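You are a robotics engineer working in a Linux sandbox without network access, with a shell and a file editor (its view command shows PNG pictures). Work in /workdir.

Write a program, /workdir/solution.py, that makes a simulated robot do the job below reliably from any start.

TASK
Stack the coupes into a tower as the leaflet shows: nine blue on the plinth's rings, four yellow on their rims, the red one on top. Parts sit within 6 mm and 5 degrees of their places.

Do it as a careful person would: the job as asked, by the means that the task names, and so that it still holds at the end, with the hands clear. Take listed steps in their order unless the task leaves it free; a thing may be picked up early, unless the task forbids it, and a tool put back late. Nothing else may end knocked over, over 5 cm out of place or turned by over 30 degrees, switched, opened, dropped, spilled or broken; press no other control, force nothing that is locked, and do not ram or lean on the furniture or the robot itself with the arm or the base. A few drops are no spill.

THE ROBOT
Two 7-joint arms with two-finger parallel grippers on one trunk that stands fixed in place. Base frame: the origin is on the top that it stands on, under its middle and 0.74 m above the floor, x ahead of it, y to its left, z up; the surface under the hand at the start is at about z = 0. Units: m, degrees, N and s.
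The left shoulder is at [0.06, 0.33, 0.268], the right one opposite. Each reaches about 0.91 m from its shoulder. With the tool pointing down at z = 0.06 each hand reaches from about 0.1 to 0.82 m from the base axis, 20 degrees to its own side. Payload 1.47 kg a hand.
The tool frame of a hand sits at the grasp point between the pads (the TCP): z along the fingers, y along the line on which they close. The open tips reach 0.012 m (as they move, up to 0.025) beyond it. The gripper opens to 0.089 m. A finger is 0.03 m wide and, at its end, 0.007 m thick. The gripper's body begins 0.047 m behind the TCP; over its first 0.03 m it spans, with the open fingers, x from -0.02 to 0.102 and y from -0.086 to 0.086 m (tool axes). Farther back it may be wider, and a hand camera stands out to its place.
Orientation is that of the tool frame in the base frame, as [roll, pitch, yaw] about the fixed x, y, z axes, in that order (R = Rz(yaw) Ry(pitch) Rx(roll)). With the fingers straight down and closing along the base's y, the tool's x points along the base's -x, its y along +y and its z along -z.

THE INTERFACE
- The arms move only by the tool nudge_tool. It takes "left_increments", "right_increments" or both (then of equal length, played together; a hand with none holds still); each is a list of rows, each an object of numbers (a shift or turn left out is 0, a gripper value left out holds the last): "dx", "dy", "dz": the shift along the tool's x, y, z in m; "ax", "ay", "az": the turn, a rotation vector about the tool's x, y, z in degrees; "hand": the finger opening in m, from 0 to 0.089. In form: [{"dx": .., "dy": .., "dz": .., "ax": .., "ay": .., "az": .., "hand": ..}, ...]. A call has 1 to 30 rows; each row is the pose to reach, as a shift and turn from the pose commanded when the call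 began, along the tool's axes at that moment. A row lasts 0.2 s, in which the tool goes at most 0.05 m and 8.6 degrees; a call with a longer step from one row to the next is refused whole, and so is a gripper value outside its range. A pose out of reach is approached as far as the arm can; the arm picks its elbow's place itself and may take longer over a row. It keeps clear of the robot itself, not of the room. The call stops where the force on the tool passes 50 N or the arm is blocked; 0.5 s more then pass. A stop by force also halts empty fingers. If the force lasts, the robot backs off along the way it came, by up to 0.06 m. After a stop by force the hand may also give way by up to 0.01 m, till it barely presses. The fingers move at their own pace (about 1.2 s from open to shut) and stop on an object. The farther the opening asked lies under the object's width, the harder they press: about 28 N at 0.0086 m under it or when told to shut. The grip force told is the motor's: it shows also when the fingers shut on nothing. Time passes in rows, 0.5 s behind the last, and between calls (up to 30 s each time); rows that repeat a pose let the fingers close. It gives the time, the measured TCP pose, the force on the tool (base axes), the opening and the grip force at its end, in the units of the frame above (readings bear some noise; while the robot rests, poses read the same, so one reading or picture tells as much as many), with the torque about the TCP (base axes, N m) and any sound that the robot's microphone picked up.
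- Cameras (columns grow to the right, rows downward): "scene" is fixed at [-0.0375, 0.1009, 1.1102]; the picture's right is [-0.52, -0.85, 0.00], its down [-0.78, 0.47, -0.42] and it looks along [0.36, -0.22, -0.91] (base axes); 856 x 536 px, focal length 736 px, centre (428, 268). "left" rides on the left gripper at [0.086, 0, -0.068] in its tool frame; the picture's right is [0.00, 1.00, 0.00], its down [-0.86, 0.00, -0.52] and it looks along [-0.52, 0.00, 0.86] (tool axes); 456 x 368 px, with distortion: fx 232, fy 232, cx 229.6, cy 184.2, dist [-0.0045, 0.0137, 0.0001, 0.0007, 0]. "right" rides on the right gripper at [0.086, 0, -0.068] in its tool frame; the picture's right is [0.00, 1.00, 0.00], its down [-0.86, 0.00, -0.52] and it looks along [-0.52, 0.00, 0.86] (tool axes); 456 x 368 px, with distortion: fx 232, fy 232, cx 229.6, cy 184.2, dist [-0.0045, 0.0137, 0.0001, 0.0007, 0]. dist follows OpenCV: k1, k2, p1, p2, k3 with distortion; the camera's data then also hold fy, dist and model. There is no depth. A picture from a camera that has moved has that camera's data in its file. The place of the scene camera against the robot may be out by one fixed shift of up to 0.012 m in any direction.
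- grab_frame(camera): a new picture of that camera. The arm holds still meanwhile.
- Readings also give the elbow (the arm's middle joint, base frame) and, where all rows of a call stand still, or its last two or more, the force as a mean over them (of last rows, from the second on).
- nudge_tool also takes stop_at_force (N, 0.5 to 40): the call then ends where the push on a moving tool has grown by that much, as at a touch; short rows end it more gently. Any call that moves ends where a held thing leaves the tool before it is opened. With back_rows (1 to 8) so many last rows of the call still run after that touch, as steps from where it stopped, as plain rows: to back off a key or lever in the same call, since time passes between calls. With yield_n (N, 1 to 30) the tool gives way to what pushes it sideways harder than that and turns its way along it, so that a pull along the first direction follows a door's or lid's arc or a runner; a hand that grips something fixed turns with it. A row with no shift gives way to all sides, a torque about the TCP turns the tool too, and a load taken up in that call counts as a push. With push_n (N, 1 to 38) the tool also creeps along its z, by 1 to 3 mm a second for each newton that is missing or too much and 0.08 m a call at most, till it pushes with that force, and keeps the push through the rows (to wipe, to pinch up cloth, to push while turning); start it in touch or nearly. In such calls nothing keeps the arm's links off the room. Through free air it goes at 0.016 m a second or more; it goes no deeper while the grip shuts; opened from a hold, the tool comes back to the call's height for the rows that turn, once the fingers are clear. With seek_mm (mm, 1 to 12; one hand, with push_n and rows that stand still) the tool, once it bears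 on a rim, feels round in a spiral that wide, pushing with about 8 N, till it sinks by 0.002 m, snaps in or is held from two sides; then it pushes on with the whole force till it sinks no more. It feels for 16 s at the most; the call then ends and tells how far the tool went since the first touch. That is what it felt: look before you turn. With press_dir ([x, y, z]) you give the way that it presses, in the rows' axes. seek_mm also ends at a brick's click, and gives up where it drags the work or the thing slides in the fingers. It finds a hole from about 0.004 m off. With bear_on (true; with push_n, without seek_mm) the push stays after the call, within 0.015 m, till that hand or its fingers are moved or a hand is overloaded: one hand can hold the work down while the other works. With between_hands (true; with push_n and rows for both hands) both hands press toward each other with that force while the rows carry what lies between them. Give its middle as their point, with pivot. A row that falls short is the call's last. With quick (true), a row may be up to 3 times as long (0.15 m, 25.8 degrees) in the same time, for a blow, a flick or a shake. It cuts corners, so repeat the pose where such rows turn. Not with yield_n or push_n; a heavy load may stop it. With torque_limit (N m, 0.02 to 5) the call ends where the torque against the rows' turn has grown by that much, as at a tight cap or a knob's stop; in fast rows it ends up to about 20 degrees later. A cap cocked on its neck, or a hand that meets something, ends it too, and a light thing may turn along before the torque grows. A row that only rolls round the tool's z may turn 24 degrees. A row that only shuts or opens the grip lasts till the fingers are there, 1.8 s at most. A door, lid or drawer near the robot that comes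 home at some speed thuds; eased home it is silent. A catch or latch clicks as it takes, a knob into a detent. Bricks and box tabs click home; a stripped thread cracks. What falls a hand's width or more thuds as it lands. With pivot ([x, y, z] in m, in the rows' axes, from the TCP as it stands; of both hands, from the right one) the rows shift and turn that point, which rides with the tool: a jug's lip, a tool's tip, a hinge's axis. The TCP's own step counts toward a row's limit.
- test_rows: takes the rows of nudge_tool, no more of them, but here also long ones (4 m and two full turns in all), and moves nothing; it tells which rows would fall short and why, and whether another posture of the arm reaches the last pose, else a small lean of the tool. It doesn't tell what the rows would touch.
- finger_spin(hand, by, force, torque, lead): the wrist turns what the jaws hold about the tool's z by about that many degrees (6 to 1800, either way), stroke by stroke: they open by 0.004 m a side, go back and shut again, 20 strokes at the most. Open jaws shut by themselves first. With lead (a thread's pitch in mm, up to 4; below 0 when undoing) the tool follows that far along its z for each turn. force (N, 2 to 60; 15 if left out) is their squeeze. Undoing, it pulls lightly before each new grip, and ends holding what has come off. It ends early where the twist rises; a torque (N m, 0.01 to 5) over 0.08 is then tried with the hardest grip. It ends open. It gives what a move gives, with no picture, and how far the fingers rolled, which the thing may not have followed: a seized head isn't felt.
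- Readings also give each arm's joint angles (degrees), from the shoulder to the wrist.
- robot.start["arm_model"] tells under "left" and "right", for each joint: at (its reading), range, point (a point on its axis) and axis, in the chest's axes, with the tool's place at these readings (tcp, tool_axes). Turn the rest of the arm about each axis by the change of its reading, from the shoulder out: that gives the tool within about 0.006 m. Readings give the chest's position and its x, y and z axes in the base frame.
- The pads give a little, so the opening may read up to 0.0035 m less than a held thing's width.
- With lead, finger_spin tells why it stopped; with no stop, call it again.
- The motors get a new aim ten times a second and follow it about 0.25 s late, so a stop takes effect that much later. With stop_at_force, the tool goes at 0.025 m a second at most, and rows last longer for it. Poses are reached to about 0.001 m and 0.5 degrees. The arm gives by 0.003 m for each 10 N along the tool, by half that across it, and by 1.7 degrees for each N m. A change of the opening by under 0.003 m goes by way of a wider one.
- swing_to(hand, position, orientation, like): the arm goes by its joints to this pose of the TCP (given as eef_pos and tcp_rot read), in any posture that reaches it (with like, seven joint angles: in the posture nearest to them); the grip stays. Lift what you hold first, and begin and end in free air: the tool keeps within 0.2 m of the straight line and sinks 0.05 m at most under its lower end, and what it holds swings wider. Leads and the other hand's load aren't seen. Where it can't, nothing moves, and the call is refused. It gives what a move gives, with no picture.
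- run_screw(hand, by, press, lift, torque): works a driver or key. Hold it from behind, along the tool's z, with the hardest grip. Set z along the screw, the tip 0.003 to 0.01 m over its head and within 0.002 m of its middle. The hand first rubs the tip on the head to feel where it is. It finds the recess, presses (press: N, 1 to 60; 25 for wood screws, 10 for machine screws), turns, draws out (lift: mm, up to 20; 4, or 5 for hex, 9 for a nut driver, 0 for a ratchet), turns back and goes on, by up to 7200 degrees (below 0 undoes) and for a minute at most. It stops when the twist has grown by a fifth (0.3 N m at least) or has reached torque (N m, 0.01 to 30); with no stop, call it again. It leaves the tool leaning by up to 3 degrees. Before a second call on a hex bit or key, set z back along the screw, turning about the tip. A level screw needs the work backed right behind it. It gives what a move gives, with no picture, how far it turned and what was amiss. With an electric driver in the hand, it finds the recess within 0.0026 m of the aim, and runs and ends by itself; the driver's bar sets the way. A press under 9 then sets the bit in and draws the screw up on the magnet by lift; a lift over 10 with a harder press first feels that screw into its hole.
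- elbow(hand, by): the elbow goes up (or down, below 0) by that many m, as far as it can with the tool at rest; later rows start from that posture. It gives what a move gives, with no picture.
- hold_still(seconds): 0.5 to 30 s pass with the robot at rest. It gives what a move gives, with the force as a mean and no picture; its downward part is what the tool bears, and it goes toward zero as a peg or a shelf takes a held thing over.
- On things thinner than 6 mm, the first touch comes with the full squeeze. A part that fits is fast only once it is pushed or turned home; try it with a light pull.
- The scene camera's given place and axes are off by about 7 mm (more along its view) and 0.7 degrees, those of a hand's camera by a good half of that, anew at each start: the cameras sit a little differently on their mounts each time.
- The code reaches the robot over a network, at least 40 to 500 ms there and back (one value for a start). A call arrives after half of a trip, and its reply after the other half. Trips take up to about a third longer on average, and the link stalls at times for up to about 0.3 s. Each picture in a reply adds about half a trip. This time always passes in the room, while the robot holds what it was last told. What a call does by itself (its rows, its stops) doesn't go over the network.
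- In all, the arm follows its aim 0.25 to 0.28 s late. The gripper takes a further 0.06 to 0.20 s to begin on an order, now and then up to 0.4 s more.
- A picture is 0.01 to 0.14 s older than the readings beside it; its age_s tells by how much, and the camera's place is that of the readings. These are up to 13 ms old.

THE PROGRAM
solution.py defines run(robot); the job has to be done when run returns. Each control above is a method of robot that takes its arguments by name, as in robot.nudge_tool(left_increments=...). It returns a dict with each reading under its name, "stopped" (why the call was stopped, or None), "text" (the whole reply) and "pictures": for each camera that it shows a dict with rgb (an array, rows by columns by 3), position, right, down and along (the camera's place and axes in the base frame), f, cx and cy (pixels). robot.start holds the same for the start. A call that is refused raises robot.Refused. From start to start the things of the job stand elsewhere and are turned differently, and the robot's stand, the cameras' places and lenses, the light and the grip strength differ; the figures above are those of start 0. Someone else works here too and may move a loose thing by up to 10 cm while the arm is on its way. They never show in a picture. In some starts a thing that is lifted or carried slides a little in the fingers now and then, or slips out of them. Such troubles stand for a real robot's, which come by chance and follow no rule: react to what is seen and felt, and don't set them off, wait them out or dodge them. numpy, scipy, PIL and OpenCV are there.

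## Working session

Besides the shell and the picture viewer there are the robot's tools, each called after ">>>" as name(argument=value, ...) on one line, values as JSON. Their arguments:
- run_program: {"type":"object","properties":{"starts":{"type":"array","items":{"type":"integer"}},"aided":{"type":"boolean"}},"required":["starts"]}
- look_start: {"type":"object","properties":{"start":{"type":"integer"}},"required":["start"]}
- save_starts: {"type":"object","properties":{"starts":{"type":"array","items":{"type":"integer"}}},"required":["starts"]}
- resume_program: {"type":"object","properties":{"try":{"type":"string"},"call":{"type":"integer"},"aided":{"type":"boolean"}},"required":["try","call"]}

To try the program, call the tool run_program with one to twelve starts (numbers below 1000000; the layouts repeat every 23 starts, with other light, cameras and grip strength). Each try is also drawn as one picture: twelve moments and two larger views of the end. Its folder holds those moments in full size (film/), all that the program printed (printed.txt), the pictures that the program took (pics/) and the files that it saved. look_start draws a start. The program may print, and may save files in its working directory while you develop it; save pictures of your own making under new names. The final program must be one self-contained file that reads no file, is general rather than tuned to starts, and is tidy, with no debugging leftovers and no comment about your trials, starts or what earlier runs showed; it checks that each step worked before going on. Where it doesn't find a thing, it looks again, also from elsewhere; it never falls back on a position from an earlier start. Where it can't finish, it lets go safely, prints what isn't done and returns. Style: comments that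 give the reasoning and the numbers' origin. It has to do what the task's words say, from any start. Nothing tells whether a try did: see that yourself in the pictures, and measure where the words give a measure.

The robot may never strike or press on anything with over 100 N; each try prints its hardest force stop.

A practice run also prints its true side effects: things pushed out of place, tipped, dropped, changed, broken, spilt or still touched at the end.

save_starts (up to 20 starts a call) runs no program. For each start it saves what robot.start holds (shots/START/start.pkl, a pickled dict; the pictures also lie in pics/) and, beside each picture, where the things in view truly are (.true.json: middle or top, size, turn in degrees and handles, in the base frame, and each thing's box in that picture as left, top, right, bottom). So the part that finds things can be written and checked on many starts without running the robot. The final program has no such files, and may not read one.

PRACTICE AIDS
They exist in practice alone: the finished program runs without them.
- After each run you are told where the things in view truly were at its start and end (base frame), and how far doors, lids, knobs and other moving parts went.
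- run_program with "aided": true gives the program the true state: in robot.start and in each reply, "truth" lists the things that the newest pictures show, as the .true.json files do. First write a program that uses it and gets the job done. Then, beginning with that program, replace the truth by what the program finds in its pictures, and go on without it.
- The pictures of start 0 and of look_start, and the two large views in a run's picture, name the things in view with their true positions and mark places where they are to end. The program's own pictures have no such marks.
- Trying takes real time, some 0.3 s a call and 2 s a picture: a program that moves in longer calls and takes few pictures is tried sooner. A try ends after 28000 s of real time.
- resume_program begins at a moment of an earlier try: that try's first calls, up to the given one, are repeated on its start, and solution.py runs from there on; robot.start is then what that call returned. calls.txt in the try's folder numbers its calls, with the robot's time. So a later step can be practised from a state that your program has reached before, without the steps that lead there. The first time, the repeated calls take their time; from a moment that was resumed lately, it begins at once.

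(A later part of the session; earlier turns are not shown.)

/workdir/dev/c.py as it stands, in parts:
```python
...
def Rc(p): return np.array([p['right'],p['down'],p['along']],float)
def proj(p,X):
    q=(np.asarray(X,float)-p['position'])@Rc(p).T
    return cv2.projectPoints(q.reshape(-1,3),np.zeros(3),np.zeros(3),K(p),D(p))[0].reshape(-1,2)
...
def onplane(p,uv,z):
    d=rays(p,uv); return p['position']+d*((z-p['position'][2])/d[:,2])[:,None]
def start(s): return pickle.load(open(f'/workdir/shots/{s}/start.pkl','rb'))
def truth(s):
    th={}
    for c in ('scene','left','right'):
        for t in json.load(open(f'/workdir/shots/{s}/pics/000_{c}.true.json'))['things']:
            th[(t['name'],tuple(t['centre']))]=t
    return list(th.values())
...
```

```bash
cd /workdir/dev; python3 - <<'E'
from c import *
for s in list(range(0,30)):
    d=start(s)
    print(s,d['left_joint angles'],d['left_elbow'],'|',d['right_joint angles'],d['right_elbow'])
def zero(m):
    # undo the joints from the wrist inwards to get the zero-pose model
    P=np.array(m['point']);A=np.array(m['axis']);t=np.array(m['tcp']);T=np.array(m['tool_axes']).T
    for i in range(7):
        R=Rot.from_rotvec(-A[i]/np.linalg.norm(A[i])*m['at'][i],degrees=True).as_matrix()
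        P[i+1:]=(P[i+1:]-P[i])@R.T+P[i];A[i+1:]=A[i+1:]@R.T;t=R@(t-P[i])+P[i];T=R@T
    return P,A,t,T
np.set_printoptions(precision=4,suppress=True,linewidth=200)
for s in (0,4):
  for h in('left','right'):
    P,A,t,T=zero(start(s)['arm_model'][h]); print(h);print(np.c_[P,A]);print(t,T.ravel())
E
```

```text
0 [9.0, 14.3, 27.9, 82.7, -6.7, 84.6, -143.2] [0.1698, 0.2851, 0.5397] | [-56.2, -7.4, 41.0, 117.5, 5.2, 68.2, 162.7] [0.0909, -0.314, 0.5627]
1 [19.1, 20.7, 21.0, 87.5, -7.6, 73.3, -138.9] [0.1968, 0.2651, 0.5245] | [-86.8, -15.1, -1.7, 113.0, -0.5, 82.0, 91.6] [0.0567, -0.3065, 0.5668]
2 [61.4, -26.5, -24.1, 126.6, -10.7, 78.1, -138.2] [0.0348, 0.4174, 0.5539] | [83.3, -16.4, -50.7, 118.3, -13.2, 72.7, -142.2] [0.0926, -0.3827, 0.5607]
3 [36.0, -11.3, 2.9, 112.3, 0.6, 78.9, -141.3] [0.0553, 0.33, 0.5686] | [69.6, -50.7, -39.1, 129.6, -29.3, 93.3, -139.5] [0.0204, -0.5299, 0.485]
4 [61.6, -29.7, -24.5, 126.8, -12.0, 80.7, -138.1] [0.0338, 0.4314, 0.5491] | [61.1, -26.7, -23.4, 123.7, -10.4, 81.2, -138.4] [0.0356, -0.4213, 0.5493]
5 [66.1, -48.8, -46.0, 123.9, -32.8, 93.8, -150.6] [0.0141, 0.5251, 0.4878] | [27.6, 3.2, 8.1, 107.6, -0.5, 69.2, -144.1] [0.1167, -0.2946, 0.557]
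6 [-83.5, -20.9, 57.6, 107.8, 17.6, 84.1, 150.4] [0.0951, 0.2466, 0.5528] | [44.8, 3.8, 4.0, 94.7, -0.3, 81.5, -131.2] [0.1088, -0.2778, 0.557]
7 [61.6, -29.5, -24.4, 125.7, -11.9, 81.8, -138.2] [0.0304, 0.4289, 0.5449] | [92.9, -34.5, -62.3, 123.5, -31.1, 76.4, -136.5] [0.1139, -0.4743, 0.5221]
8 [30.8, 10.4, 11.1, 92.2, -2.1, 77.5, -137.8] [0.1473, 0.2674, 0.5466] | [-69.8, -15.1, -1.5, 113.5, -0.4, 81.6, 108.8] [0.0478, -0.3058, 0.5667]
9 [31.9, -6.3, -2.6, 114.8, -0.3, 71.5, -150.6] [0.0777, 0.3192, 0.5647] | [82.4, -25.0, -51.8, 126.5, -20.6, 70.7, -139.6] [0.0897, -0.432, 0.5467]
10 [47.7, -14.7, -9.1, 113.7, -2.3, 80.8, -140.7] [0.0509, 0.3552, 0.5641] | [71.2, -42.2, -58.3, 130.7, -35.9, 77.5, -150.1] [0.0445, -0.5136, 0.502]
11 [47.7, 8.1, 4.0, 89.3, -0.6, 82.6, -128.3] [0.1186, 0.2608, 0.5535] | [-70.6, -15.2, -0.7, 121.0, -0.2, 74.2, 108.8] [0.0514, -0.3045, 0.5644]
12 [19.9, 22.9, 22.1, 81.7, -8.6, 77.0, -137.7] [0.2033, 0.2587, 0.5218] | [-60.6, -21.2, 25.1, 124.2, 9.1, 75.3, 140.6] [0.0503, -0.2661, 0.5554]
13 [22.4, 7.8, 17.3, 101.6, -2.4, 70.9, -139.7] [0.1371, 0.28, 0.5531] | [-69.3, -23.2, 45.4, 126.5, 17.3, 71.1, 147.9] [0.0635, -0.2382, 0.5504]
14 [34.2, 8.5, 5.8, 91.4, -0.9, 80.1, -139.9] [0.1332, 0.271, 0.5494] | [104.7, -38.6, -88.6, 111.1, -40.4, 74.4, -150.7] [0.1594, -0.4922, 0.498]
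15 [38.9, -13.1, -14.0, 127.7, -3.5, 65.0, -153.4] [0.0566, 0.3495, 0.5622] | [76.5, -38.8, -43.2, 122.2, -25.4, 88.3, -138.9] [0.0577, -0.4866, 0.5175]
16 [80.3, -51.3, -42.5, 124.1, -32.1, 97.3, -134.1] [0.0597, 0.5395, 0.4832] | [25.0, -3.5, 5.7, 115.5, 0.4, 67.9, -149.5] [0.087, -0.3112, 0.5628]
17 [78.9, -49.3, -42.0, 123.3, -30.7, 96.5, -135.4] [0.0598, 0.5298, 0.4882] | [40.1, -7.4, -11.1, 117.2, -1.5, 70.1, -150.4] [0.0775, -0.3277, 0.5661]
18 [84.8, -33.3, -63.9, 125.5, -31.1, 73.2, -144.9] [0.0928, 0.4781, 0.5286] | [59.1, -11.0, -29.9, 119.6, -5.8, 70.1, -148.4] [0.0772, -0.3509, 0.5632]
19 [37.3, -22.4, -16.7, 130.6, -6.6, 71.1, -156.0] [0.018, 0.3815, 0.5575] | [63.8, -11.1, -34.4, 120.8, -6.7, 68.5, -147.5] [0.0805, -0.3541, 0.5654]
20 [-44.0, -26.0, 19.8, 122.4, 8.6, 82.3, 152.8] [0.0132, 0.2608, 0.5539] | [27.1, 4.8, 10.4, 96.8, -0.9, 78.5, -142.3] [0.1242, -0.2878, 0.5568]
21 [36.6, 15.1, 7.7, 95.4, -2.1, 69.6, -135.2] [0.1569, 0.2489, 0.5357] | [-67.8, -15.1, -3.3, 113.2, -0.9, 81.9, 109.2] [0.0482, -0.3063, 0.5651]
22 [36.9, -24.3, -17.2, 131.8, -7.3, 71.7, -156.5] [0.0087, 0.3877, 0.5548] | [61.4, -22.8, -22.7, 119.7, -8.7, 81.6, -138.3] [0.0478, -0.4016, 0.5549]
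23 [27.1, 8.5, 13.2, 98.8, -2.0, 72.9, -139.3] [0.1376, 0.2771, 0.5496] | [-73.3, -21.6, 44.1, 130.1, 16.2, 66.6, 142.1] [0.0729, -0.2513, 0.5529]
24 [25.3, 12.1, 18.1, 95.6, -3.9, 72.9, -135.8] [0.1529, 0.2675, 0.5463] | [-89.4, -14.4, 0.6, 126.6, 0.2, 67.8, 91.1] [0.0641, -0.3086, 0.5674]
25 [39.3, -15.3, -14.4, 122.6, -3.9, 72.2, -153.4] [0.0476, 0.3574, 0.565] | [61.6, -23.0, -22.9, 120.1, -8.8, 81.3, -138.2] [0.0417, -0.4017, 0.5578]
26 [25.9, 0.2, 7.0, 114.8, 0.0, 65.0, -147.1] [0.1069, 0.3012, 0.5601] | [-76.0, -24.5, 59.0, 121.0, 21.8, 73.3, 154.1] [0.0768, -0.2237, 0.5453]
27 [61.0, -22.5, -22.2, 118.8, -8.4, 82.3, -138.5] [0.0445, 0.3971, 0.5561] | [62.2, -24.5, -23.9, 122.8, -9.8, 80.0, -138.0] [0.0414, -0.4079, 0.5547]
28 [-24.1, -12.1, 6.6, 123.3, 1.5, 68.7, 161.8] [0.0515, 0.3185, 0.5676] | [32.6, 10.8, 9.4, 88.1, -1.8, 81.3, -137.9] [0.1444, -0.2685, 0.5448]
29 [-65.8, -16.6, 44.7, 118.7, 12.1, 73.6, 154.2] [0.0768, 0.2707, 0.558] | [42.8, 2.2, 5.0, 100.6, -0.2, 77.3, -132.1] [0.1023, -0.2844, 0.5594]
left
[[ 0.06    0.33    0.      0.      0.     -1.    ]
 [ 0.06    0.33    0.      0.      1.      0.    ]
 [ 0.06    0.33    0.293   0.0001  0.     -1.    ]
 [ 0.1125  0.33    0.293  -0.0001  1.      0.    ]
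 [ 0.035   0.33    0.6355  0.0002  0.0001 -1.0001]
 [ 0.035   0.33    0.6355  0.      1.      0.0001]
 [-0.0411  0.33    0.7325  0.0002  0.     -1.    ]]
[-0.0411  0.3299  0.8823] [-1.     -0.0001 -0.0002  0.0001 -1.     -0.     -0.0002 -0.      1.    ]
right
[[ 0.06   -0.33    0.      0.      0.      1.    ]
 [ 0.06   -0.33    0.      0.      1.      0.    ]
 [ 0.06   -0.33    0.293  -0.     -0.0001  1.    ]
 [ 0.1125 -0.33    0.293   0.      1.      0.0001]
 [ 0.035  -0.3301  0.6355  0.     -0.0001  1.    ]
 [ 0.035  -0.3301  0.6355 -0.      1.      0.0001]
 [-0.041  -0.3301  0.7325  0.0001 -0.0002  1.    ]]
[-0.0409 -0.3301  0.8823] [-1.     -0.      0.0001  0.     -1.     -0.0002  0.0001 -0.0002  1.    ]
left
[[ 0.06    0.33    0.      0.      0.     -1.    ]
 [ 0.06    0.33    0.      0.      1.      0.    ]
 [ 0.06    0.33    0.2931 -0.     -0.     -1.    ]
 [ 0.1125  0.3301  0.293  -0.0001  1.     -0.    ]
 [ 0.035   0.33    0.6355  0.      0.     -1.    ]
 [ 0.035   0.33    0.6355 -0.      1.      0.    ]
 [-0.041   0.33    0.7325  0.0001  0.0001 -1.    ]]
[-0.041   0.3299  0.8823] [-1.     -0.     -0.0001  0.     -1.     -0.0001 -0.0001 -0.0001  1.    ]
right
[[ 0.06   -0.33    0.      0.      0.      1.    ]
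 [ 0.06   -0.33    0.     -0.      1.      0.    ]
 [ 0.06   -0.33    0.293   0.      0.      1.    ]
 [ 0.1126 -0.33    0.2931 -0.0001  1.      0.    ]
 [ 0.0352 -0.33    0.6355  0.0001 -0.      1.    ]
 [ 0.0352 -0.33    0.6355 -0.0001  1.      0.    ]
 [-0.0408 -0.3301  0.7325 -0.0001 -0.      1.    ]]
[-0.0409 -0.3301  0.8823] [-1.      0.0002 -0.0001 -0.0002 -1.     -0.     -0.0001 -0.      1.    ]
```

```bash
cd /workdir; cat > solution.py <<'E'
import numpy as np, pickle
from scipy.spatial.transform import Rotation as Rot
LOG=[]
def wrap(a): return (a+180)%360-180
def rot(p): return Rot.from_euler('xyz',p[3:],degrees=True)
class Arm:
    def __init__(s,robot,side):
        s.robot,s.side=robot,side; s.base=np.array(robot.start['arm_model'][side]['point'][0][:2]); s.r=robot.start; s.cmd=None; s.cmd=s.measured()
    def az(s,p): return np.degrees(np.arctan2(p[1]-s.base[1],p[0]-s.base[0]))
    def measured(s):
        p=np.r_[s.r[s.side+'_eef_pos'],s.r[s.side+'_tcp_rot']]
        p[3]=180+wrap(p[3]-180)
        j7=s.r[s.side+'_joint angles'][6]*(1 if s.side=='left' else -1)
        near=s.az(p)+j7 if s.cmd is None else s.cmd[5]
        p[5]=near+wrap(p[5]-near); return p
    def pose(s,x,y,z,tw=0,pitch=0): return np.array([x,y,z,180,pitch,s.az([x,y])+tw])
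    def rows(s,P,hand=None):
        R0=rot(s.cmd).inv(); out=[]
        for p in P:
            row=dict(zip(('dx','dy','dz','ax','ay','az'),map(float,np.r_[R0.apply(p[:3]-s.cmd[:3]),(R0*rot(p)).as_rotvec(degrees=True)])))
            if hand is not None: row['hand']=hand
            out.append(row)
        return out
    def go(s,p,tag='',hold=1):
        d=p-s.cmd; n=int(max(np.ceil(np.linalg.norm(d[:3])/.04),np.ceil(np.abs(d[3:]).sum()/8),1))
        P=[s.cmd+d*i/n for i in list(range(1,n+1))+[n]*hold]
        for i in range(0,len(P),21):
            s.r=s.robot.nudge_tool(**{s.side+'_increments':s.rows(P[i:i+21])}); s.cmd=P[i:i+21][-1]
        LOG.append((tag,s.r)); e=s.measured()-p
        print(s.side[0],tag,s.r['t'],s.r['stopped'],p.round(2),(e*[1e3,1e3,1e3,1,1,1]).round(1),s.r[s.side+'_joint angles'],s.r[s.side+'_elbow'])
        assert np.abs(e[:3]).max()<0.01 and np.abs(e[3:]).max()<3
    def grab(s,tag): LOG.append((tag,s.robot.grab_frame(camera=s.side)))
    def test(s,p,tag):
        d=p-s.cmd; P=[s.cmd+d*i/4 for i in range(1,5)]
        print('TEST',tag,s.robot.test_rows(**{s.side+'_increments':s.rows(P)})['text'])
def run(robot):
    np.set_printoptions(suppress=True,linewidth=250)
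    L,R=Arm(robot,'left'),Arm(robot,'right')
    try:
        P=np.array([0.246,-0.003,0])
        L.go(L.pose(0.35,0.36,0.33),'park')
        R.go(R.pose(0.35,-0.3,0.33),'park')
        for A in (R,L):
          for tw,z in ((0,0.25),(-90,0.25),(-140,0.25),(-140,0.12),(-45,0.12),(45,0.12),(135,0.12),(135,0.25),(90,0.25),(0,0.12)):
            p=A.pose(P[0],P[1],z,tw); p[:2]-=0.02*np.array([np.cos(np.radians(p[5])),np.sin(np.radians(p[5]))])
            A.go(p,'cal'); A.grab('cal')
          if A is R:
            for k in range(6):
                R.go(p+[0.001*k,0,0,0,0,0],'small',hold=k%2*3); R.grab('small')
            R.go(R.pose(0.3,-0.1,0.25),'up')
            for tw in (0,90,-90):
                for q in ((0.04,-0.11),(0.08,-0.2),(0.12,-0.22),(0.18,-0.29),(0.155,-0.487),(0.1,0.0)): R.test(R.pose(*q,0.07,tw),(q,tw))
            C=np.array([0.324,-0.361,0])
            R.go(R.pose(0.32,-0.3,0.25),'up')
            for pitch,d in ((0,0.0),(20,0.02),(40,0.05)):
                R.go(np.array([C[0],C[1]+d,0.125,180,pitch,90.]),'side'); R.grab('side')
            R.go(R.pose(0.33,-0.40,0.33),'park')
        L.go(L.pose(0.35,0.36,0.33),'park')
    finally:
        pickle.dump(LOG,open('log.pkl','wb'))
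E
```

```text
(no output)
```

>>> run_program(starts=[4], aided=true)

```text
start 4: the program ran to its end; ended at 98 s after 84 calls; force stops 0; side effects: none; picture: runs/008_start4/film.png
truly, at the start (base frame, m): slate plinth middle [0.246, -0.003, 0.006], turned -84.0 degrees; blue coupe middle [0.309, 0.293, 0.039], turned -24.0 degrees; blue coupe middle [0.286, -0.205, 0.039], turned 10.0 degrees; blue coupe middle [0.428, -0.18, 0.039], turned 9.0 degrees; blue coupe middle [0.428, 0.427, 0.039], turned 138.0 degrees; blue coupe middle [0.439, -0.27, 0.039], turned -177.0 degrees; blue coupe middle [0.399, 0.293, 0.039], turned 88.0 degrees; blue coupe middle [0.324, -0.361, 0.039], turned 91.0 degrees; blue coupe middle [0.108, 0.168, 0.039], turned -42.0 degrees; blue coupe middle [0.472, -0.397, 0.039], turned 74.0 degrees; yellow coupe middle [0.241, 0.401, 0.039], turned 143.0 degrees; yellow coupe middle [0.181, -0.286, 0.039], turned 116.0 degrees; yellow coupe middle [0.183, 0.301, 0.039], turned 67.0 degrees; yellow coupe middle [0.435, -0.065, 0.039], turned 103.0 degrees; red coupe middle [0.2, 0.212, 0.039], turned -71.0 degrees; leaflet middle [0.614, -0.018, 0.133], turned -89.0 degrees
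truly, at the end (base frame, m): slate plinth middle [0.246, -0.003, 0.006], turned -84.0 degrees; blue coupe middle [0.309, 0.293, 0.039], turned -24.0 degrees; blue coupe middle [0.286, -0.205, 0.039], turned 10.0 degrees; blue coupe middle [0.428, -0.18, 0.039], turned 9.0 degrees; blue coupe middle [0.428, 0.427, 0.039], turned 138.0 degrees; blue coupe middle [0.439, -0.27, 0.039], turned -177.0 degrees; blue coupe middle [0.399, 0.293, 0.039], turned 88.0 degrees; blue coupe middle [0.324, -0.361, 0.039], turned 91.0 degrees; blue coupe middle [0.108, 0.168, 0.039], turned -42.0 degrees; blue coupe middle [0.472, -0.397, 0.039], turned 74.0 degrees; yellow coupe middle [0.241, 0.401, 0.039], turned 143.0 degrees; yellow coupe middle [0.181, -0.286, 0.039], turned 116.0 degrees; yellow coupe middle [0.183, 0.301, 0.039], turned 67.0 degrees; yellow coupe middle [0.435, -0.065, 0.039], turned 103.0 degrees; red coupe middle [0.2, 0.212, 0.039], turned -71.0 degrees
.3, -5.1] [-0.1103, -0.3162, 0.5151]
r side 58.1 None [  0.32  -0.36   0.12 180.     0.    90.  ] [ 1.2  0.1 -0.8 -0.1 -0.1  0. ] [10.6, -34.6, -19.0, 164.7, -14.0, 49.2, -85.9] [-0.0576, -0.3715, 0.5365]
r side 59.7 None [  0.32  -0.34   0.12 180.    20.    90.  ] [ 1.   1.4  0.1  0.  -0.1 -0.2] [10.7, -29.8, 1.1, 163.2, -23.9, 53.3, -62.6] [-0.0391, -0.3499, 0.5483]
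r side 61.4 None [  0.32  -0.31   0.12 180.    40.    90.  ] [ 0.1  0.8 -0.6  0.2  0.1  0.2] [12.6, -15.8, 18.4, 155.2, -32.4, 65.5, -40.2] [0.0289, -0.3214, 0.5617]
r park 66.2 None [  0.33  -0.4    0.33 180.     0.   -14.53] [-0.2  0.3 -0.2 -0.1  0.2 -0.1] [-13.5, -39.2, -0.6, 134.0, -0.5, 85.4, 0.7] [-0.0801, -0.2979, 0.5284]
l cal 69.2 None [  0.24   0.01   0.25 180.     0.   -60.81] [-1.5  0.2  1.   0.1  0.   0.1] [36.3, -23.9, 21.7, 134.7, 9.2, 67.8, -7.9] [-0.0118, 0.3564, 0.5571]
l cal 72.6 None [   0.26    0.01    0.25  180.      0.   -150.81] [-0.1  0.2 -0.1  0.1 -0.1  0.1] [48.5, -18.0, 8.3, 131.4, 2.9, 66.3, -95.4] [0.0261, 0.3535, 0.5636]
l cal 75.0 None [   0.26   -0.01    0.25  180.      0.   -200.81] [-0.5 -0.9 -0.1  0.  -0.1  0.1] [54.8, -14.6, 3.9, 128.5, 1.2, 66.1, -142.7] [0.0458, 0.3458, 0.5645]
l cal 76.8 None [   0.26   -0.01    0.12  180.      0.   -200.81] [-1.2 -0.8  0.8  0.  -0.1  0.1] [54.3, -4.3, 4.9, 141.1, 0.6, 43.3, -142.1] [0.075, 0.3047, 0.5642]
l cal 80.3 None [   0.25    0.02    0.12  180.      0.   -105.81] [-0.3  0.4  0.   0.1  0.   0.1] [46.8, -10.0, 12.0, 147.1, 3.0, 42.7, -49.3] [0.0509, 0.3234, 0.5652]
l cal 83.7 None [  0.23   0.     0.12 180.     0.   -15.81] [-0.4 -0.1  0.   0.1  0.   0.1] [43.2, -10.4, 20.1, 146.9, 5.0, 43.0, 43.5] [0.046, 0.3164, 0.5629]
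l cal 87.2 None [  0.24  -0.02   0.12 180.     0.    74.19] [ 0.6  0.6  0.3  0.2  0.  -0.1] [34.2, -5.1, 28.5, 141.3, 3.8, 43.4, 134.0] [0.063, 0.2952, 0.5646]
l cal 89.0 None [  0.24  -0.02   0.25 180.     0.    74.19] [-0.5 -0.1  0.1  0.   0.2  0. ] [34.1, -16.9, 26.1, 128.8, 8.1, 66.6, 130.1] [0.0147, 0.33, 0.5573]
l cal 91.2 None [  0.23  -0.01   0.25 180.     0.    29.19] [-0.3 -0.3  0.5  0.   0.1  0.1] [40.5, -19.1, 21.0, 131.2, 7.4, 66.8, 86.8] [0.0088, 0.3458, 0.5588]
l cal 94.7 None [  0.24   0.01   0.12 180.     0.   -60.81] [-0.5  0.9 -0.2 -0.2 -0.2  0. ] [52.2, -11.4, 8.7, 148.6, 2.8, 42.5, -2.1] [0.0506, 0.3322, 0.5657]
l park 97.9 None [  0.35   0.36   0.33 180.     0.     5.91] [-3.   1.7 -1.2  0.1  0.   0.2] [18.0, -39.4, -16.7, 132.7, -10.6, 85.6, 11.9] [-0.0751, 0.3893, 0.5228]
```

```bash
cd /workdir; cut -c1-260 $(ls -d runs/*_start4 | tail -1)/printed.txt | head -48
```

```text
l park 6.3 None [  0.35   0.36   0.33 180.     0.     5.91] [ 0.1  0.2  0.2 -0.1 -0.1 -0.2] [5.7, -37.3, -8.2, 132.5, -4.9, 84.4, 5.3] [-0.0751, 0.353, 0.5316]
r park 12.1 None [  0.35  -0.3    0.33 180.     0.     5.91] [-0.4  0.1  0.1  0.1 -0.1 -0.1] [12.8, -37.0, -4.9, 132.6, -2.9, 84.3, 3.4] [-0.0682, -0.3651, 0.534]
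r cal 14.7 None [  0.24  -0.02   0.25 180.     0.    60.37] [-0.4 -0.7  0.2  0.  -0.1  0. ] [38.1, -24.6, 19.4, 135.7, 8.7, 67.8, -7.8] [-0.0097, -0.3658, 0.5542]
r cal 18.2 None [  0.23   0.01   0.25 180.     0.   -29.63] [ 0.2 -0.8 -0.1 -0.1  0.1  0.1] [23.4, -23.3, 35.0, 131.8, 14.3, 68.4, 80.3] [-0.0207, -0.3344, 0.5561]
r cal 20.6 None [  0.24   0.02   0.25 180.     0.   -79.63] [-0.3 -0.3  0.1 -0.1 -0.1  0. ] [12.4, -22.6, 44.0, 128.9, 16.7, 68.7, 127.5] [-0.0246, -0.3079, 0.5516]
r cal 22.4 None [  0.24   0.02   0.12 180.     0.   -79.63] [-0.4 -1.5  1.2 -0.2 -0.1  0.1] [8.6, -9.2, 53.5, 142.1, 10.8, 44.1, 133.4] [0.0376, -0.2907, 0.5601]
r cal 25.9 None [  0.23  -0.01   0.12 180.     0.    15.37] [-0.   0.3  0.4  0.1 -0.2 -0.1] [24.8, -13.8, 38.3, 147.9, 12.3, 43.4, 38.0] [0.0192, -0.3125, 0.5612]
r cal 29.4 None [  0.25  -0.02   0.12 180.     0.   105.37] [ 0.6 -0.6  0.  -0.1 -0.2  0. ] [34.5, -11.9, 23.7, 148.1, 7.1, 42.8, -52.9] [0.0359, -0.3213, 0.5643]
r cal 32.8 None [  0.27   0.     0.12 180.     0.   195.37] [-0.4  0.9  0.3  0.  -0.2  0. ] [41.6, -5.5, 16.8, 142.2, 2.5, 43.2, -139.0] [0.0671, -0.304, 0.5612]
r cal 34.7 None [  0.27   0.     0.25 180.     0.   195.37] [-1.6 -0.1  1.8  0.  -0.1  0. ] [41.8, -16.7, 15.1, 129.5, 4.8, 66.8, -141.0] [0.0235, -0.3444, 0.563]
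r cal 37.0 None [  0.26  -0.01   0.25 180.     0.   150.37] [ 0.  -0.6  0.   0.  -0.1  0.1] [35.7, -19.9, 19.2, 132.1, 7.2, 67.0, -99.5] [0.0083, -0.3467, 0.5611]
r cal 40.4 None [  0.24  -0.02   0.12 180.     0.    60.37] [ 0.7 -0.  -0.1  0.2  0.  -0.2] [23.8, -14.6, 36.7, 148.8, 13.0, 43.7, -10.0] [0.0169, -0.3117, 0.5644]
r small 41.4 None [  0.24  -0.02   0.12 180.     0.    60.37] [ 0.7  0.3  0.2  0.2  0.  -0.1] [23.9, -14.6, 36.7, 148.8, 13.0, 43.7, -10.1] [0.0169, -0.3117, 0.5644]
r small 43.0 None [  0.24  -0.02   0.12 180.     0.    60.37] [ 0.8  0.6  0.   0.2  0.  -0.1] [23.8, -14.5, 36.7, 148.7, 12.8, 43.7, -10.1] [0.0201, -0.3158, 0.5617]
r small 44.1 None [  0.24  -0.02   0.12 180.     0.    60.37] [-0.2  0.5  0.   0.2  0.  -0.1] [23.8, -14.5, 36.7, 148.7, 12.8, 43.7, -10.1] [0.0201, -0.3158, 0.5617]
r small 45.8 None [  0.24  -0.02   0.12 180.     0.    60.37] [-0.   0.2  0.   0.2  0.  -0.1] [23.6, -14.3, 36.6, 148.6, 12.7, 43.6, -10.2] [0.0187, -0.3121, 0.561]
r small 46.8 None [  0.24  -0.02   0.12 180.     0.    60.37] [ 0.2  0.3  0.5  0.2  0.  -0.1] [23.5, -14.2, 36.5, 148.5, 12.5, 43.7, -10.2] [0.0187, -0.3121, 0.561]
r small 48.4 None [  0.24  -0.02   0.12 180.     0.    60.37] [ 0.7  0.3  0.9  0.2  0.  -0.1] [23.4, -14.2, 36.5, 148.3, 12.4, 43.8, -10.3] [0.0187, -0.3121, 0.561]
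r up 50.5 None [  0.3   -0.1    0.25 180.     0.    43.78] [ 0.9 -1.6  0.8 -0.1  0.   0. ] [15.5, -30.9, 23.8, 139.3, 12.6, 69.9, -12.0] [-0.0518, -0.3393, 0.5434]
TEST ((0.04, -0.11), 0) every row is in reach
TEST ((0.08, -0.2), 0) right hand would fall short: row 4 (row 4: joint 2, 4 at its end (1 is at the shoulder); short by 0.033 m and 4.0 degrees; another posture of the arm reaches the last pose)
TEST ((0.12, -0.22), 0) right hand would fall short: row 4 (row 4: joint 2, 4 at its end (1 is at the shoulder); short by 0.032 m and 2.0 degrees; another posture of the arm reaches the last pose)
TEST ((0.18, -0.29), 0) right hand would fall short: row 4 (row 4: joint 2, 4 at its end (1 is at the shoulder); short by 0.033 m and 3.0 degrees; no clear posture reaches the last pose from here; it does with the tool turned by [-14.0, -5.0, 0.0] degrees abou
TEST ((0.155, -0.487), 0) every row is in reach
TEST ((0.1, 0.0), 0) every row is in reach
TEST ((0.04, -0.11), 90) every row is in reach
TEST ((0.08, -0.2), 90) right hand would fall short: row 4 (row 4: joint 4 at its end (1 is at the shoulder); short by 0.036 m and 15.0 degrees; no clear posture reaches the last pose from here; it does with the tool turned by [-15.0, 2.0, 0.0] degrees about t
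TEST ((0.12, -0.22), 90) right hand would fall short: row 4 (row 4: joint 4 at its end (1 is at the shoulder); short by 0.035 m and 14.0 degrees; no clear posture reaches the last pose from here)
TEST ((0.18, -0.29), 90) right hand would fall short: row 4 (row 4: joint 4 at its end (1 is at the shoulder); short by 0.037 m and 8.0 degrees; no clear posture reaches the last pose from here)
TEST ((0.155, -0.487), 90) right hand would fall short: row 4 (row 4: the arm would meet the robot's body; short by 0.088 m and 2.0 degrees; another posture of the arm reaches the last pose)
TEST ((0.1, 0.0), 90) right hand would fall short: row 4 (row 4: the arm would meet the robot's body; short by 0.013 m and 6.0 degrees; no clear posture reaches the last pose from here; it does with the tool turned by [-15.0, 2.0, 0.0] degrees about the base a
TEST ((0.04, -0.11), -90) every row is in reach
TEST ((0.08, -0.2), -90) right hand would fall short: row 4 (row 4: joint 2, 4 at its end (1 is at the shoulder); short by 0.033 m and 6.0 degrees; no clear posture reaches the last pose from here; it does with the tool turned by [-15.0, 2.0, 0.0] degrees abou
TEST ((0.12, -0.22), -90) right hand would fall short: row 4 (row 4: the arm would meet the robot's body; short by 0.038 m and 10.0 degrees; no clear posture reaches the last pose from here)
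TEST ((0.18, -0.29), -90) right hand would fall short: row 4 (row 4: the arm would meet the robot's body; short by 0.047 m and 19.0 degrees; no clear posture reaches the last pose from here)
TEST ((0.155, -0.487), -90) right hand would fall short: row 3, 4 (row 3: the arm would meet the robot's body; short by 0.037 m and 16.0 degrees; another posture of the arm reaches the last pose)
TEST ((0.1, 0.0), -90) every row is in reach
r up 55.0 None [  0.32  -0.3    0.25 180.     0.     6.58] [-0.3 -0.8 -1.1  0.   0.   0. ] [-1.9, -44.3, 6.6, 149.9, 4.8, 74.3, -5.1] [-0.1103, -0.3162, 0.5151]
r side 58.1 None [  0.32  -0.36   0.12 180.     0.    90.  ] [ 1.2  0.1 -0.8 -0.1 -0.1  0. ] [10.6, -34.6, -19.0, 164.7, -14.0, 49.2, -85.9] [-0.0576, -0.3715, 0.5365]
r side 59.7 None [  0.32  -0.34   0.12 180.    20.    90.  ] [ 1.   1.4  0.1  0.  -0.1 -0.2] [10.7, -29.8, 1.1, 163.2, -23.9, 53.3, -62.6] [-0.0391, -0.3499, 0.5483]
r side 61.4 None [  0.32  -0.31   0.12 180.    40.    90.  ] [ 0.1  0.8 -0.6  0.2  0.1  0.2] [12.6, -15.8, 18.4, 155.2, -32.4, 65.5, -40.2] [0.0289, -0.3214, 0.5617]
r park 66.2 None [  0.33  -0.4    0.33 180.     0.   -14.53] [-0.2  0.3 -0.2 -0.1  0.2 -0.1] [-13.5, -39.2, -0.6, 134.0, -0.5, 85.4, 0.7] [-0.0801, -0.2979, 0.5284]
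l cal 69.2 None [  0.24   0.01   0.25 180.     0.   -60.81] [-1.5  0.2  1.   0.1  0.   0.1] [36.3, -23.9, 21.7, 134.7, 9.2, 67.8, -7.9] [-0.0118, 0.3564, 0.5571]
l cal 72.6 None [   0.26    0.01    0.25  180.      0.   -150.81] [-0.1  0.2 -0.1  0.1 -0.1  0.1] [48.5, -18.0, 8.3, 131.4, 2.9, 66.3, -95.4] [0.0261, 0.3535, 0.5636]
l cal 75.0 None [   0.26   -0.01    0.25  180.      0.   -200.81] [-0.5 -0.9 -0.1  0.  -0.1  0.1] [54.8, -14.6, 3.9, 128.5, 1.2, 66.1, -142.7] [0.0458, 0.3458, 0.5645]
l cal 76.8 None [   0.26   -0.01    0.12  180.      0.   -200.81] [-1.2 -0.8  0.8  0.  -0.1  0.1] [54.3, -4.3, 4.9, 141.1, 0.6, 43.3, -142.1] [0.075, 0.3047, 0.5642]
l cal 80.3 None [   0.25    0.02    0.12  180.      0.   -105.81] [-0.3  0.4  0.   0.1  0.   0.1] [46.8, -10.0, 12.0, 147.1, 3.0, 42.7, -49.3] [0.0509, 0.3234, 0.5652]
l cal 83.7 None [  0.23   0.     0.12 180.     0.   -15.81] [-0.4 -0.1  0.   0.1  0.   0.1] [43.2, -10.4, 20.1, 146.9, 5.0, 43.0, 43.5] [0.046, 0.3164, 0.5629]
```

```bash
cd /workdir/dev; cat > cal.py <<'E'
from c import *
from scipy.ndimage import map_coordinates
np.set_printoptions(suppress=True,linewidth=200,precision=2)
L=pickle.load(open('../runs/008_start4/log.pkl','rb'))
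V=[]
for i,(t,r) in enumerate(L):
    for c,p in r.get('pictures',{}).items():
        rd=L[i-1][1]; V.append(dict(tag=t,side=c,p=p,pos=np.array(rd[c+'_eef_pos']),rot=rd[c+'_tcp_rot']))
def corr(p,m):
    q=dict(p); R=Rc(p); R2=Rot.from_rotvec(m[3:]).as_matrix()@R
    q['position']=p['position']+m[:3]@R; q['right'],q['down'],q['along']=R2; return q
G=np.array([(i,j) for i in(-1,0,1) for j in(-1,0,1)],float)
def cen(pl,pitch=0.062):
    c,s=np.cos(pl[2]),np.sin(pl[2]); return pl[:2]+pitch*G@np.array([[c,s],[-s,c]])
def ringpts(p,pl):
    a=np.linspace(0,2*np.pi,32,endpoint=False); u=np.c_[np.cos(a),np.sin(a)]; o=np.linspace(-.005,.005,41)
    X=cen(pl)[:,None,None]+u[None,:,None]*(0.0257+o)[None,None,:,None]
    uv=proj(p,np.concatenate([X,np.full(X.shape[:3]+(1,),.012)],-1)).reshape(9,32,41,2)
    g=p['rgb'][...,:2].astype(float).mean(2)
    pr=map_coordinates(g,[uv[...,1],uv[...,0]],order=1,cval=np.nan)
    lo=np.median(pr,-1,keepdims=True);hi=pr.max(-1,keepdims=True)
    w=np.clip(pr-(lo+hi)/2,0,None); k=(w*np.arange(41)).sum(-1)/w.sum(-1); sd=np.sqrt((w*(np.arange(41)-k[...,None])**2).sum(-1)/w.sum(-1))
    ok=(hi[...,0]>lo[...,0]*1.5+10)&(sd<4)&(k>6)&(k<34)
    UV=(w[...,None]*uv).sum(2)/w.sum(-1)[...,None]
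    return UV[ok],np.nonzero(ok)[0]
M={'left':np.zeros(6),'right':np.zeros(6)}
pl=np.array([.246,-.003,np.radians(6)])
if __name__=='__main__' or 1:
  W=[v for v in V if v['tag']=='cal']
  for it in range(4):
    for v in V: v['uv'],v['k']=ringpts(corr(v['p'],M[v['side']]),pl)
    def rs(v,m,pl,pitch,rad): return np.linalg.norm(onplane(corr(v['p'],m),v['uv'],.012)[:,:2]-cen(pl,pitch)[v['k']],axis=1)-rad
    def res(a): return np.concatenate([rs(v,a[5:11] if v['side']=='left' else a[11:17],a[:3],a[3],a[4]) for v in W])*1000
    r=least_squares(res,np.r_[pl,.062,.0257,M['left'],M['right']],loss='soft_l1',f_scale=.5,x_scale=.001)
    a=r.x; pl=a[:3]; M={'left':a[5:11],'right':a[11:17]}
if __name__=='__main__':
  print(a*1000,np.degrees(a[2]),r.fun.std())
  for v in V:
    if v['tag']=='side': continue
    q=least_squares(lambda d:rs(v,M[v['side']]+d[:6],pl,a[3],a[4])*1000,np.zeros(6),loss='soft_l1',f_scale=.3,x_scale=.001)
    q2=least_squares(lambda d:rs(v,M[v['side']],pl+d,a[3],a[4])*1000,np.zeros(3),loss='soft_l1',f_scale=.3,x_scale=.001)
    Rt=Rot.from_euler('xyz',v['rot'],degrees=True)
    print(v['side'],v['tag'],len(v['k']),q.x[:3]*1000,np.degrees(q.x[3:]),'%.3f'%q.fun.std(),'| plinth shift',q2.x[:2]*1000,'%.2f'%np.degrees(q2.x[2]),'%.3f'%q2.fun.std(),'| mount',Rt.inv().apply(v['p']['position']-v['pos'])*1000,v['p']['age_s'])
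E
python3 cal.py 2>&1 | grep -v Warn
```

```text
[246.25  -3.51  27.05  61.96  25.63   5.68   1.58   2.7    1.04  41.18 -63.12   4.13   3.45  -2.48   6.82  39.55 -71.91] 1.5500059090831357 0.26395561723690814
right cal 277 [ 0.72 -0.29 -0.07] [0.   0.05 0.04] 0.056 | plinth shift [-0.51 -0.07] -0.01 0.059 | mount [ 86.87   0.06 -67.45] 0.05
right cal 274 [ 0.34 -0.61 -0.06] [0.08 0.07 0.02] 0.057 | plinth shift [-0.17 -0.  ] 0.01 0.064 | mount [ 86.78  -0.22 -67.65] 0.038
right cal 288 [ 0.02 -0.11 -0.26] [0.05 0.06 0.03] 0.048 | plinth shift [-0.33 -0.14] 0.00 0.064 | mount [ 86.51  -0.29 -67.25] 0.025
right cal 272 [-0.11 -0.11 -0.06] [0.01 0.04 0.  ] 0.037 | plinth shift [-0.26  0.05] 0.01 0.040 | mount [ 86.43  -0.14 -67.45] 0.053
right cal 272 [ 0.24 -0.    0.  ] [-0.06  0.06  0.03] 0.037 | plinth shift [-0.23 -0.05] -0.01 0.054 | mount [ 86.74   0.12 -67.4 ] 0.034
right cal 271 [0.1  0.63 0.16] [-0.12  0.01  0.  ] 0.039 | plinth shift [-0.14  0.21] 0.00 0.056 | mount [ 86.67   0.38 -67.2 ] 0.042
right cal 272 [-0.22  0.42  0.08] [-0.05 -0.03 -0.03] 0.037 | plinth shift [-0.29  0.  ] 0.02 0.047 | mount [ 86.34  -0.04 -67.3 ] 0.03
right cal 288 [-0.46  0.34 -0.04] [-0.02 -0.07 -0.04] 0.050 | plinth shift [-0.2  -0.03] 0.00 0.058 | mount [ 86.14   0.25 -67.45] 0.027
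right cal 277 [-0.26  0.31  0.2 ] [-0.04 -0.06 -0.03] 0.049 | plinth shift [-0.17 -0.04] 0.01 0.054 | mount [ 86.44   0.68 -67.85] 0.035
right cal 272 [ 0.51  0.35 -0.12] [-0.14  0.07  0.03] 0.039 | plinth shift [-0.31 -0.06] -0.01 0.066 | mount [ 86.68  -0.21 -67.1 ] 0.03
right small 273 [ 0.49  0.41 -0.04] [-0.14  0.07  0.03] 0.040 | plinth shift [-0.27  0.01] -0.00 0.065 | mount [ 86.64   0.08 -67.1 ] 0.05
right small 273 [0.69 0.37 0.28] [-0.13  0.06  0.04] 0.038 | plinth shift [-0.43  0.18] -0.02 0.095 | mount [ 86.45  -0.04 -67.5 ] 0.044
right small 273 [0.7  0.37 0.28] [-0.13  0.06  0.03] 0.039 | plinth shift [-0.44  0.19] -0.01 0.095 | mount [ 86.54  -0.09 -67.5 ] 0.031
right small 273 [0.68 0.29 0.15] [-0.12  0.05  0.04] 0.039 | plinth shift [-0.49  0.11] -0.02 0.081 | mount [ 86.68  -0.06 -67.3 ] 0.048
right small 273 [0.81 0.42 0.29] [-0.12  0.05  0.03] 0.040 | plinth shift [-0.54  0.32] -0.02 0.092 | mount [ 86.72   0.03 -67.2 ] 0.025
right small 273 [0.78 0.55 0.48] [-0.13  0.07  0.04] 0.038 | plinth shift [-0.37  0.39] -0.02 0.118 | mount [ 86.63  -0.14 -67.6 ] 0.049
left cal 121 [0.48 0.48 0.29] [-0.06 -0.03 -0.02] 0.041 | plinth shift [0.7  0.13] 0.01 0.042 | mount [ 86.82  -1.16 -67.5 ] 0.045
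left cal 145 [-0.7  -0.38 -0.28] [ 0.03 -0.15 -0.09] 0.046 | plinth shift [ 0.35 -0.07] 0.01 0.052 | mount [ 85.82  -0.19 -67.45] 0.023
left cal 155 [-0.08 -1.02 -0.59] [ 0.12  0.   -0.02] 0.041 | plinth shift [ 0.55 -0.12] 0.02 0.043 | mount [ 85.72   0.79 -67.35] 0.04
left cal 272 [-0.33 -0.28 -0.3 ] [-0.03 -0.03 -0.04] 0.037 | plinth shift [0.5  0.03] 0.03 0.044 | mount [ 85.56   0.64 -67.25] 0.048
left cal 266 [ 0.13 -0.39 -0.26] [ 0.08 -0.02 -0.01] 0.036 | plinth shift [0.22 0.1 ] 0.01 0.064 | mount [ 86.21  -0.87 -67.4 ] 0.036
left cal 258 [ 0.11 -0.01  0.18] [0.05 0.05 0.03] 0.036 | plinth shift [ 0.16 -0.15] -0.01 0.048 | mount [ 87.23  -0.23 -67.9 ] 0.044
left cal 271 [-0.23  0.39  0.3 ] [-0.07  0.01  0.03] 0.038 | plinth shift [0.31 0.11] -0.03 0.070 | mount [ 87.07   0.64 -67.6 ] 0.028
left cal 149 [-0.48 -0.16  0.03] [0.06 0.   0.  ] 0.035 | plinth shift [0.52 0.04] -0.00 0.037 | mount [ 86.81   0.94 -67.9 ] 0.026
left cal 134 [0.26 0.48 0.29] [0.01 0.07 0.02] 0.041 | plinth shift [0.59 0.19] 0.02 0.042 | mount [ 87.59   0.03 -67.45] 0.023
left cal 259 [ 0.4  -0.19 -0.19] [ 0.12 -0.    0.01] 0.037 | plinth shift [ 0.44 -0.  ] -0.01 0.089 | mount [ 86.64  -0.85 -67.2 ] 0.021
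```

```bash
cd /workdir/dev; cat > col.py <<'E'
from c import *
np.set_printoptions(suppress=True,linewidth=200,precision=2)
def wb(rgb):
    f=rgb.astype('f4'); mx=f.max(2); mn=f.min(2)
    m=(mx-mn<0.4*mx)&(mx<250); lum=f.sum(2); m&=lum>np.percentile(lum[m],60)
    w=np.median(f[m],0); return f/w,w
S={'blue':[],'yellow':[],'red':[],'bg':[]}; Ws=[]
for s in range(63):
    d=start(s); T=truth(s%23)
    for c in('left','right','scene'):
        p=d['pictures'][c]; f,w=wb(p['rgb']); Ws.append(w/w[1])
        if c=='scene': continue
        free=np.ones(f.shape[:2],bool)
        for t in json.load(open(f'../shots/{s}/pics/000_{c}.true.json'))['things']:
            b=t['box']; free[max(b[1]-8,0):b[3]+8,max(b[0]-8,0):b[2]+8]=False
            if 'coupe' in t['name']:
                a=np.random.rand(100)*6.28; r=0.017*np.sqrt(np.random.rand(100))
                for z in (.002,.07):
                    uv=proj(p,np.c_[t['centre'][0]+r*np.cos(a),t['centre'][1]+r*np.sin(a),a*0+z]).round().astype(int)
                    ok=(uv[:,0]>=0)&(uv[:,0]<456)&(uv[:,1]>=0)&(uv[:,1]<220)
                    S[t['name'].split()[0]].append(f[uv[ok,1],uv[ok,0]])
        S['bg'].append(f[free][::50])
print(np.percentile(Ws,[0,5,50,95,100],axis=0))
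img=np.zeros((600,600,3),'f4')
for k,v in S.items():
    v=np.vstack(v); n=v.sum(1)+0.25
    a=(v[:,0]-v[:,1])/n; b=((v[:,0]+v[:,1])/2-v[:,2])/n
    print(k,len(v),'RG',np.percentile(a,[.5,2,10,50,90,98,99.5]),'YB',np.percentile(b,[.5,2,10,50,90,98,99.5]),'lum',np.percentile(v.mean(1),[2,50,98]))
E
python3 col.py; python3 - <<'E'
import sys; sys.path.insert(0,'/workdir/dev')
from c import *
L=pickle.load(open('/workdir/runs/008_start4/log.pkl','rb'))
ims=[cv2.resize(r['pictures']['right']['rgb'][:,:,::-1],None,fx=1.4,fy=1.4,interpolation=cv2.INTER_CUBIC) for t,r in L if t=='side' and r.get('pictures')]
cv2.imwrite('/workdir/dev/z.png',np.hstack(ims))
E
```

```text
Traceback (most recent call last):
  File "/workdir/dev/col.py", line 15, in <module>
    b=t['box']; free[max(b[1]-8,0):b[3]+8,max(b[0]-8,0):b[2]+8]=False
      ~^^^^^^^
KeyError: 'box'
```

View /workdir/dev/z.png

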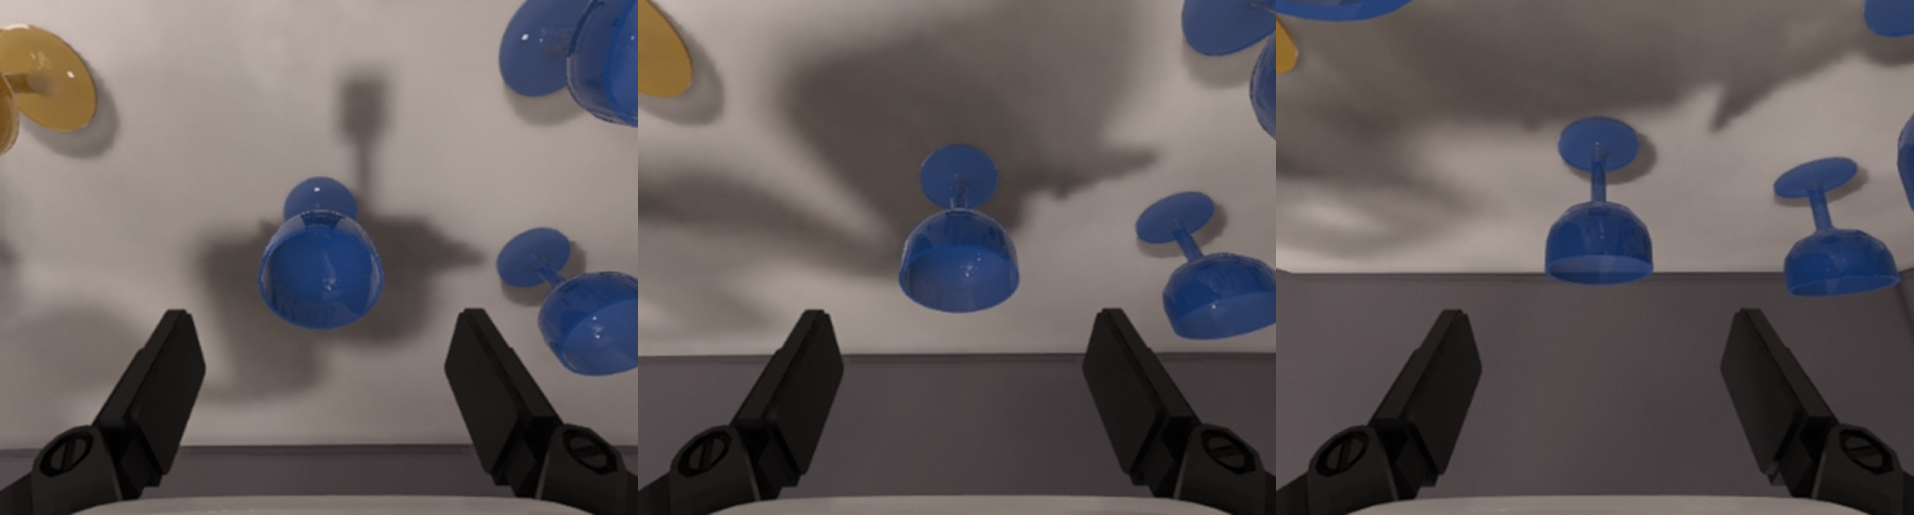

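```bash
cd /workdir/dev; sed -i "s/b=t\['box'\];/b=t.get('box',[0,0,0,0]);/" col.py; python3 col.py; cat > prof.py <<'E'
from cal import *
import cal
# gauge: prior on the mount rotation
for it in range(3):
    for v in V: v['uv'],v['k']=ringpts(corr(v['p'],M[v['side']]),pl)
    def res(a): return np.r_[np.concatenate([rs(v,a[3:9] if v['side']=='left' else a[9:15],a[:3],.062,.0256)[::8] for v in W])*1000,(a[2]-np.radians(6))*1000]
    r=least_squares(res,np.r_[pl,M['left'],M['right']],x_scale=.001); a=r.x; pl=a[:3]; M={'left':a[3:9],'right':a[9:15]}
print(a*1000)
p=corr([v for v in V if v['tag']=='side'][2]['p'],M['right'])
# rectify on the vertical plane through the coupe
ims=[]
for i in (2,1):
  p=corr([v for v in V if v['tag']=='side'][i]['p'],M['right'])
  xs=np.arange(-.04,.04,.0001); zs=np.arange(.1,-.02,-.0001); X,Z=np.meshgrid(xs,zs)
  uv=proj(p,np.c_[.324+X.ravel(),-.361+0*X.ravel(),Z.ravel()]).reshape(*X.shape,2).astype('f4')
  print(p['position'])
def chroma(rgb):
    f=rgb.astype('f4'); return (f[...,2]-f[...,0])
def hullpts(p,circ,c,n=48):
    a=np.linspace(0,2*np.pi,96,endpoint=False)
    X=np.concatenate([np.c_[c[0]+r*np.cos(a),c[1]+r*np.sin(a),a*0+z] for r,z in circ]); uv=proj(p,X)
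    b=np.linspace(0,2*np.pi,n,endpoint=False); N=np.c_[np.cos(b),np.sin(b)]
    return uv,N
# edge pixels of that coupe in the three views
E=[]
for v in [v for v in V if v['tag']=='side']:
    p=corr(v['p'],M['right']); ch=cv2.resize(chroma(p['rgb']),None,fx=4,fy=4,interpolation=cv2.INTER_CUBIC)
    u=proj(p,[[.324,-.361,.06]])[0]; m=(ch>22).astype('u1'); n,lab=cv2.connectedComponents(m); m=(lab==lab[int(u[1]*4),int(u[0]*4)]).astype('u1')
    ct=max(cv2.findContours(m,cv2.RETR_EXTERNAL,cv2.CHAIN_APPROX_NONE)[0],key=len)[:,0]
    E.append((p,(ct[::3]+.5)/4-.5))
def sd(p,uv,circ,c):
    q,_=hullpts(p,circ,c); b=np.linspace(0,2*np.pi,180,endpoint=False); N=np.c_[np.cos(b),np.sin(b)]
    return (uv@N.T-(q@N.T).max(0)).max(1)
def res(a):
    out=[]
    for p,uv in E:
        bowl=[(a[2],.078),(a[2],a[3]),(a[4],.052),(a[5],.046),(a[6],a[7])]
        out.append(np.min([sd(p,uv,bowl,a),sd(p,uv,[(a[8],0),(a[8],a[9])],a),sd(p,uv,[(a[10],0),(a[10],.05)],a)],0))
    return np.concatenate(out)
r=least_squares(res,[.324,-.361,.028,.062,.025,.019,.008,.041,.023,.002,.004],x_scale=.001,loss='soft_l1',f_scale=.4)
print(r.x*1000,r.fun.std())
p,uv=E[2]; im=cv2.resize(p['rgb'][:,:,::-1],None,fx=8,fy=8,interpolation=cv2.INTER_CUBIC); a=r.x
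for circ in ([(a[2],.078),(a[2],a[3]),(a[4],.052),(a[5],.046),(a[6],a[7])],[(a[8],0),(a[8],a[9])]):
    q,_=hullpts(p,circ,a); cv2.polylines(im,[cv2.convexHull(((q+.5)*8).astype('i4'))],True,(0,255,0),1)
cv2.imwrite('z.png',im[560:1720,1400:2300])
E
python3 prof.py 2>&1 | grep -v Warn
```

```text
[[0.95 1.   0.85]
 [0.99 1.   0.89]
 [1.06 1.   0.94]
 [1.11 1.   0.99]
 [1.22 1.   1.04]]
blue 64861 RG [-0.15 -0.14 -0.13 -0.08 -0.05 -0.04 -0.02] YB [-0.33 -0.33 -0.31 -0.21 -0.16 -0.12 -0.08] lum [0.38 0.5  0.69]
yellow 31829 RG [0.04 0.05 0.07 0.09 0.11 0.12 0.12] YB [0.09 0.13 0.18 0.23 0.35 0.37 0.39] lum [0.45 0.6  0.79]
red 8643 RG [0.1  0.13 0.19 0.26 0.41 0.44 0.45] YB [0.04 0.06 0.08 0.11 0.17 0.18 0.19] lum [0.33 0.45 0.64]
bg 200509 RG [-0.01 -0.   -0.    0.    0.01  0.02  0.02] YB [-0.03 -0.02 -0.02 -0.    0.    0.01  0.02] lum [0.08 0.75 1.18]
[246.3   -3.49 104.71   0.63   1.32   2.42   1.65   0.58   3.29  -0.93   3.29  -2.65   6.81  -0.76  -5.47]
[ 0.32 -0.2   0.12]
[ 0.32 -0.23  0.16]
[ 323.48 -361.09   27.59   69.85   22.53   16.08   -1.47   36.5    23.4     2.63    3.53] 0.9376351285107855/workdir/dev/col.py:19: RuntimeWarning: invalid value encountered in cast
  uv=proj(p,np.c_[t['centre'][0]+r*np.cos(a),t['centre'][1]+r*np.sin(a),a*0+z]).round().astype(int)
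```

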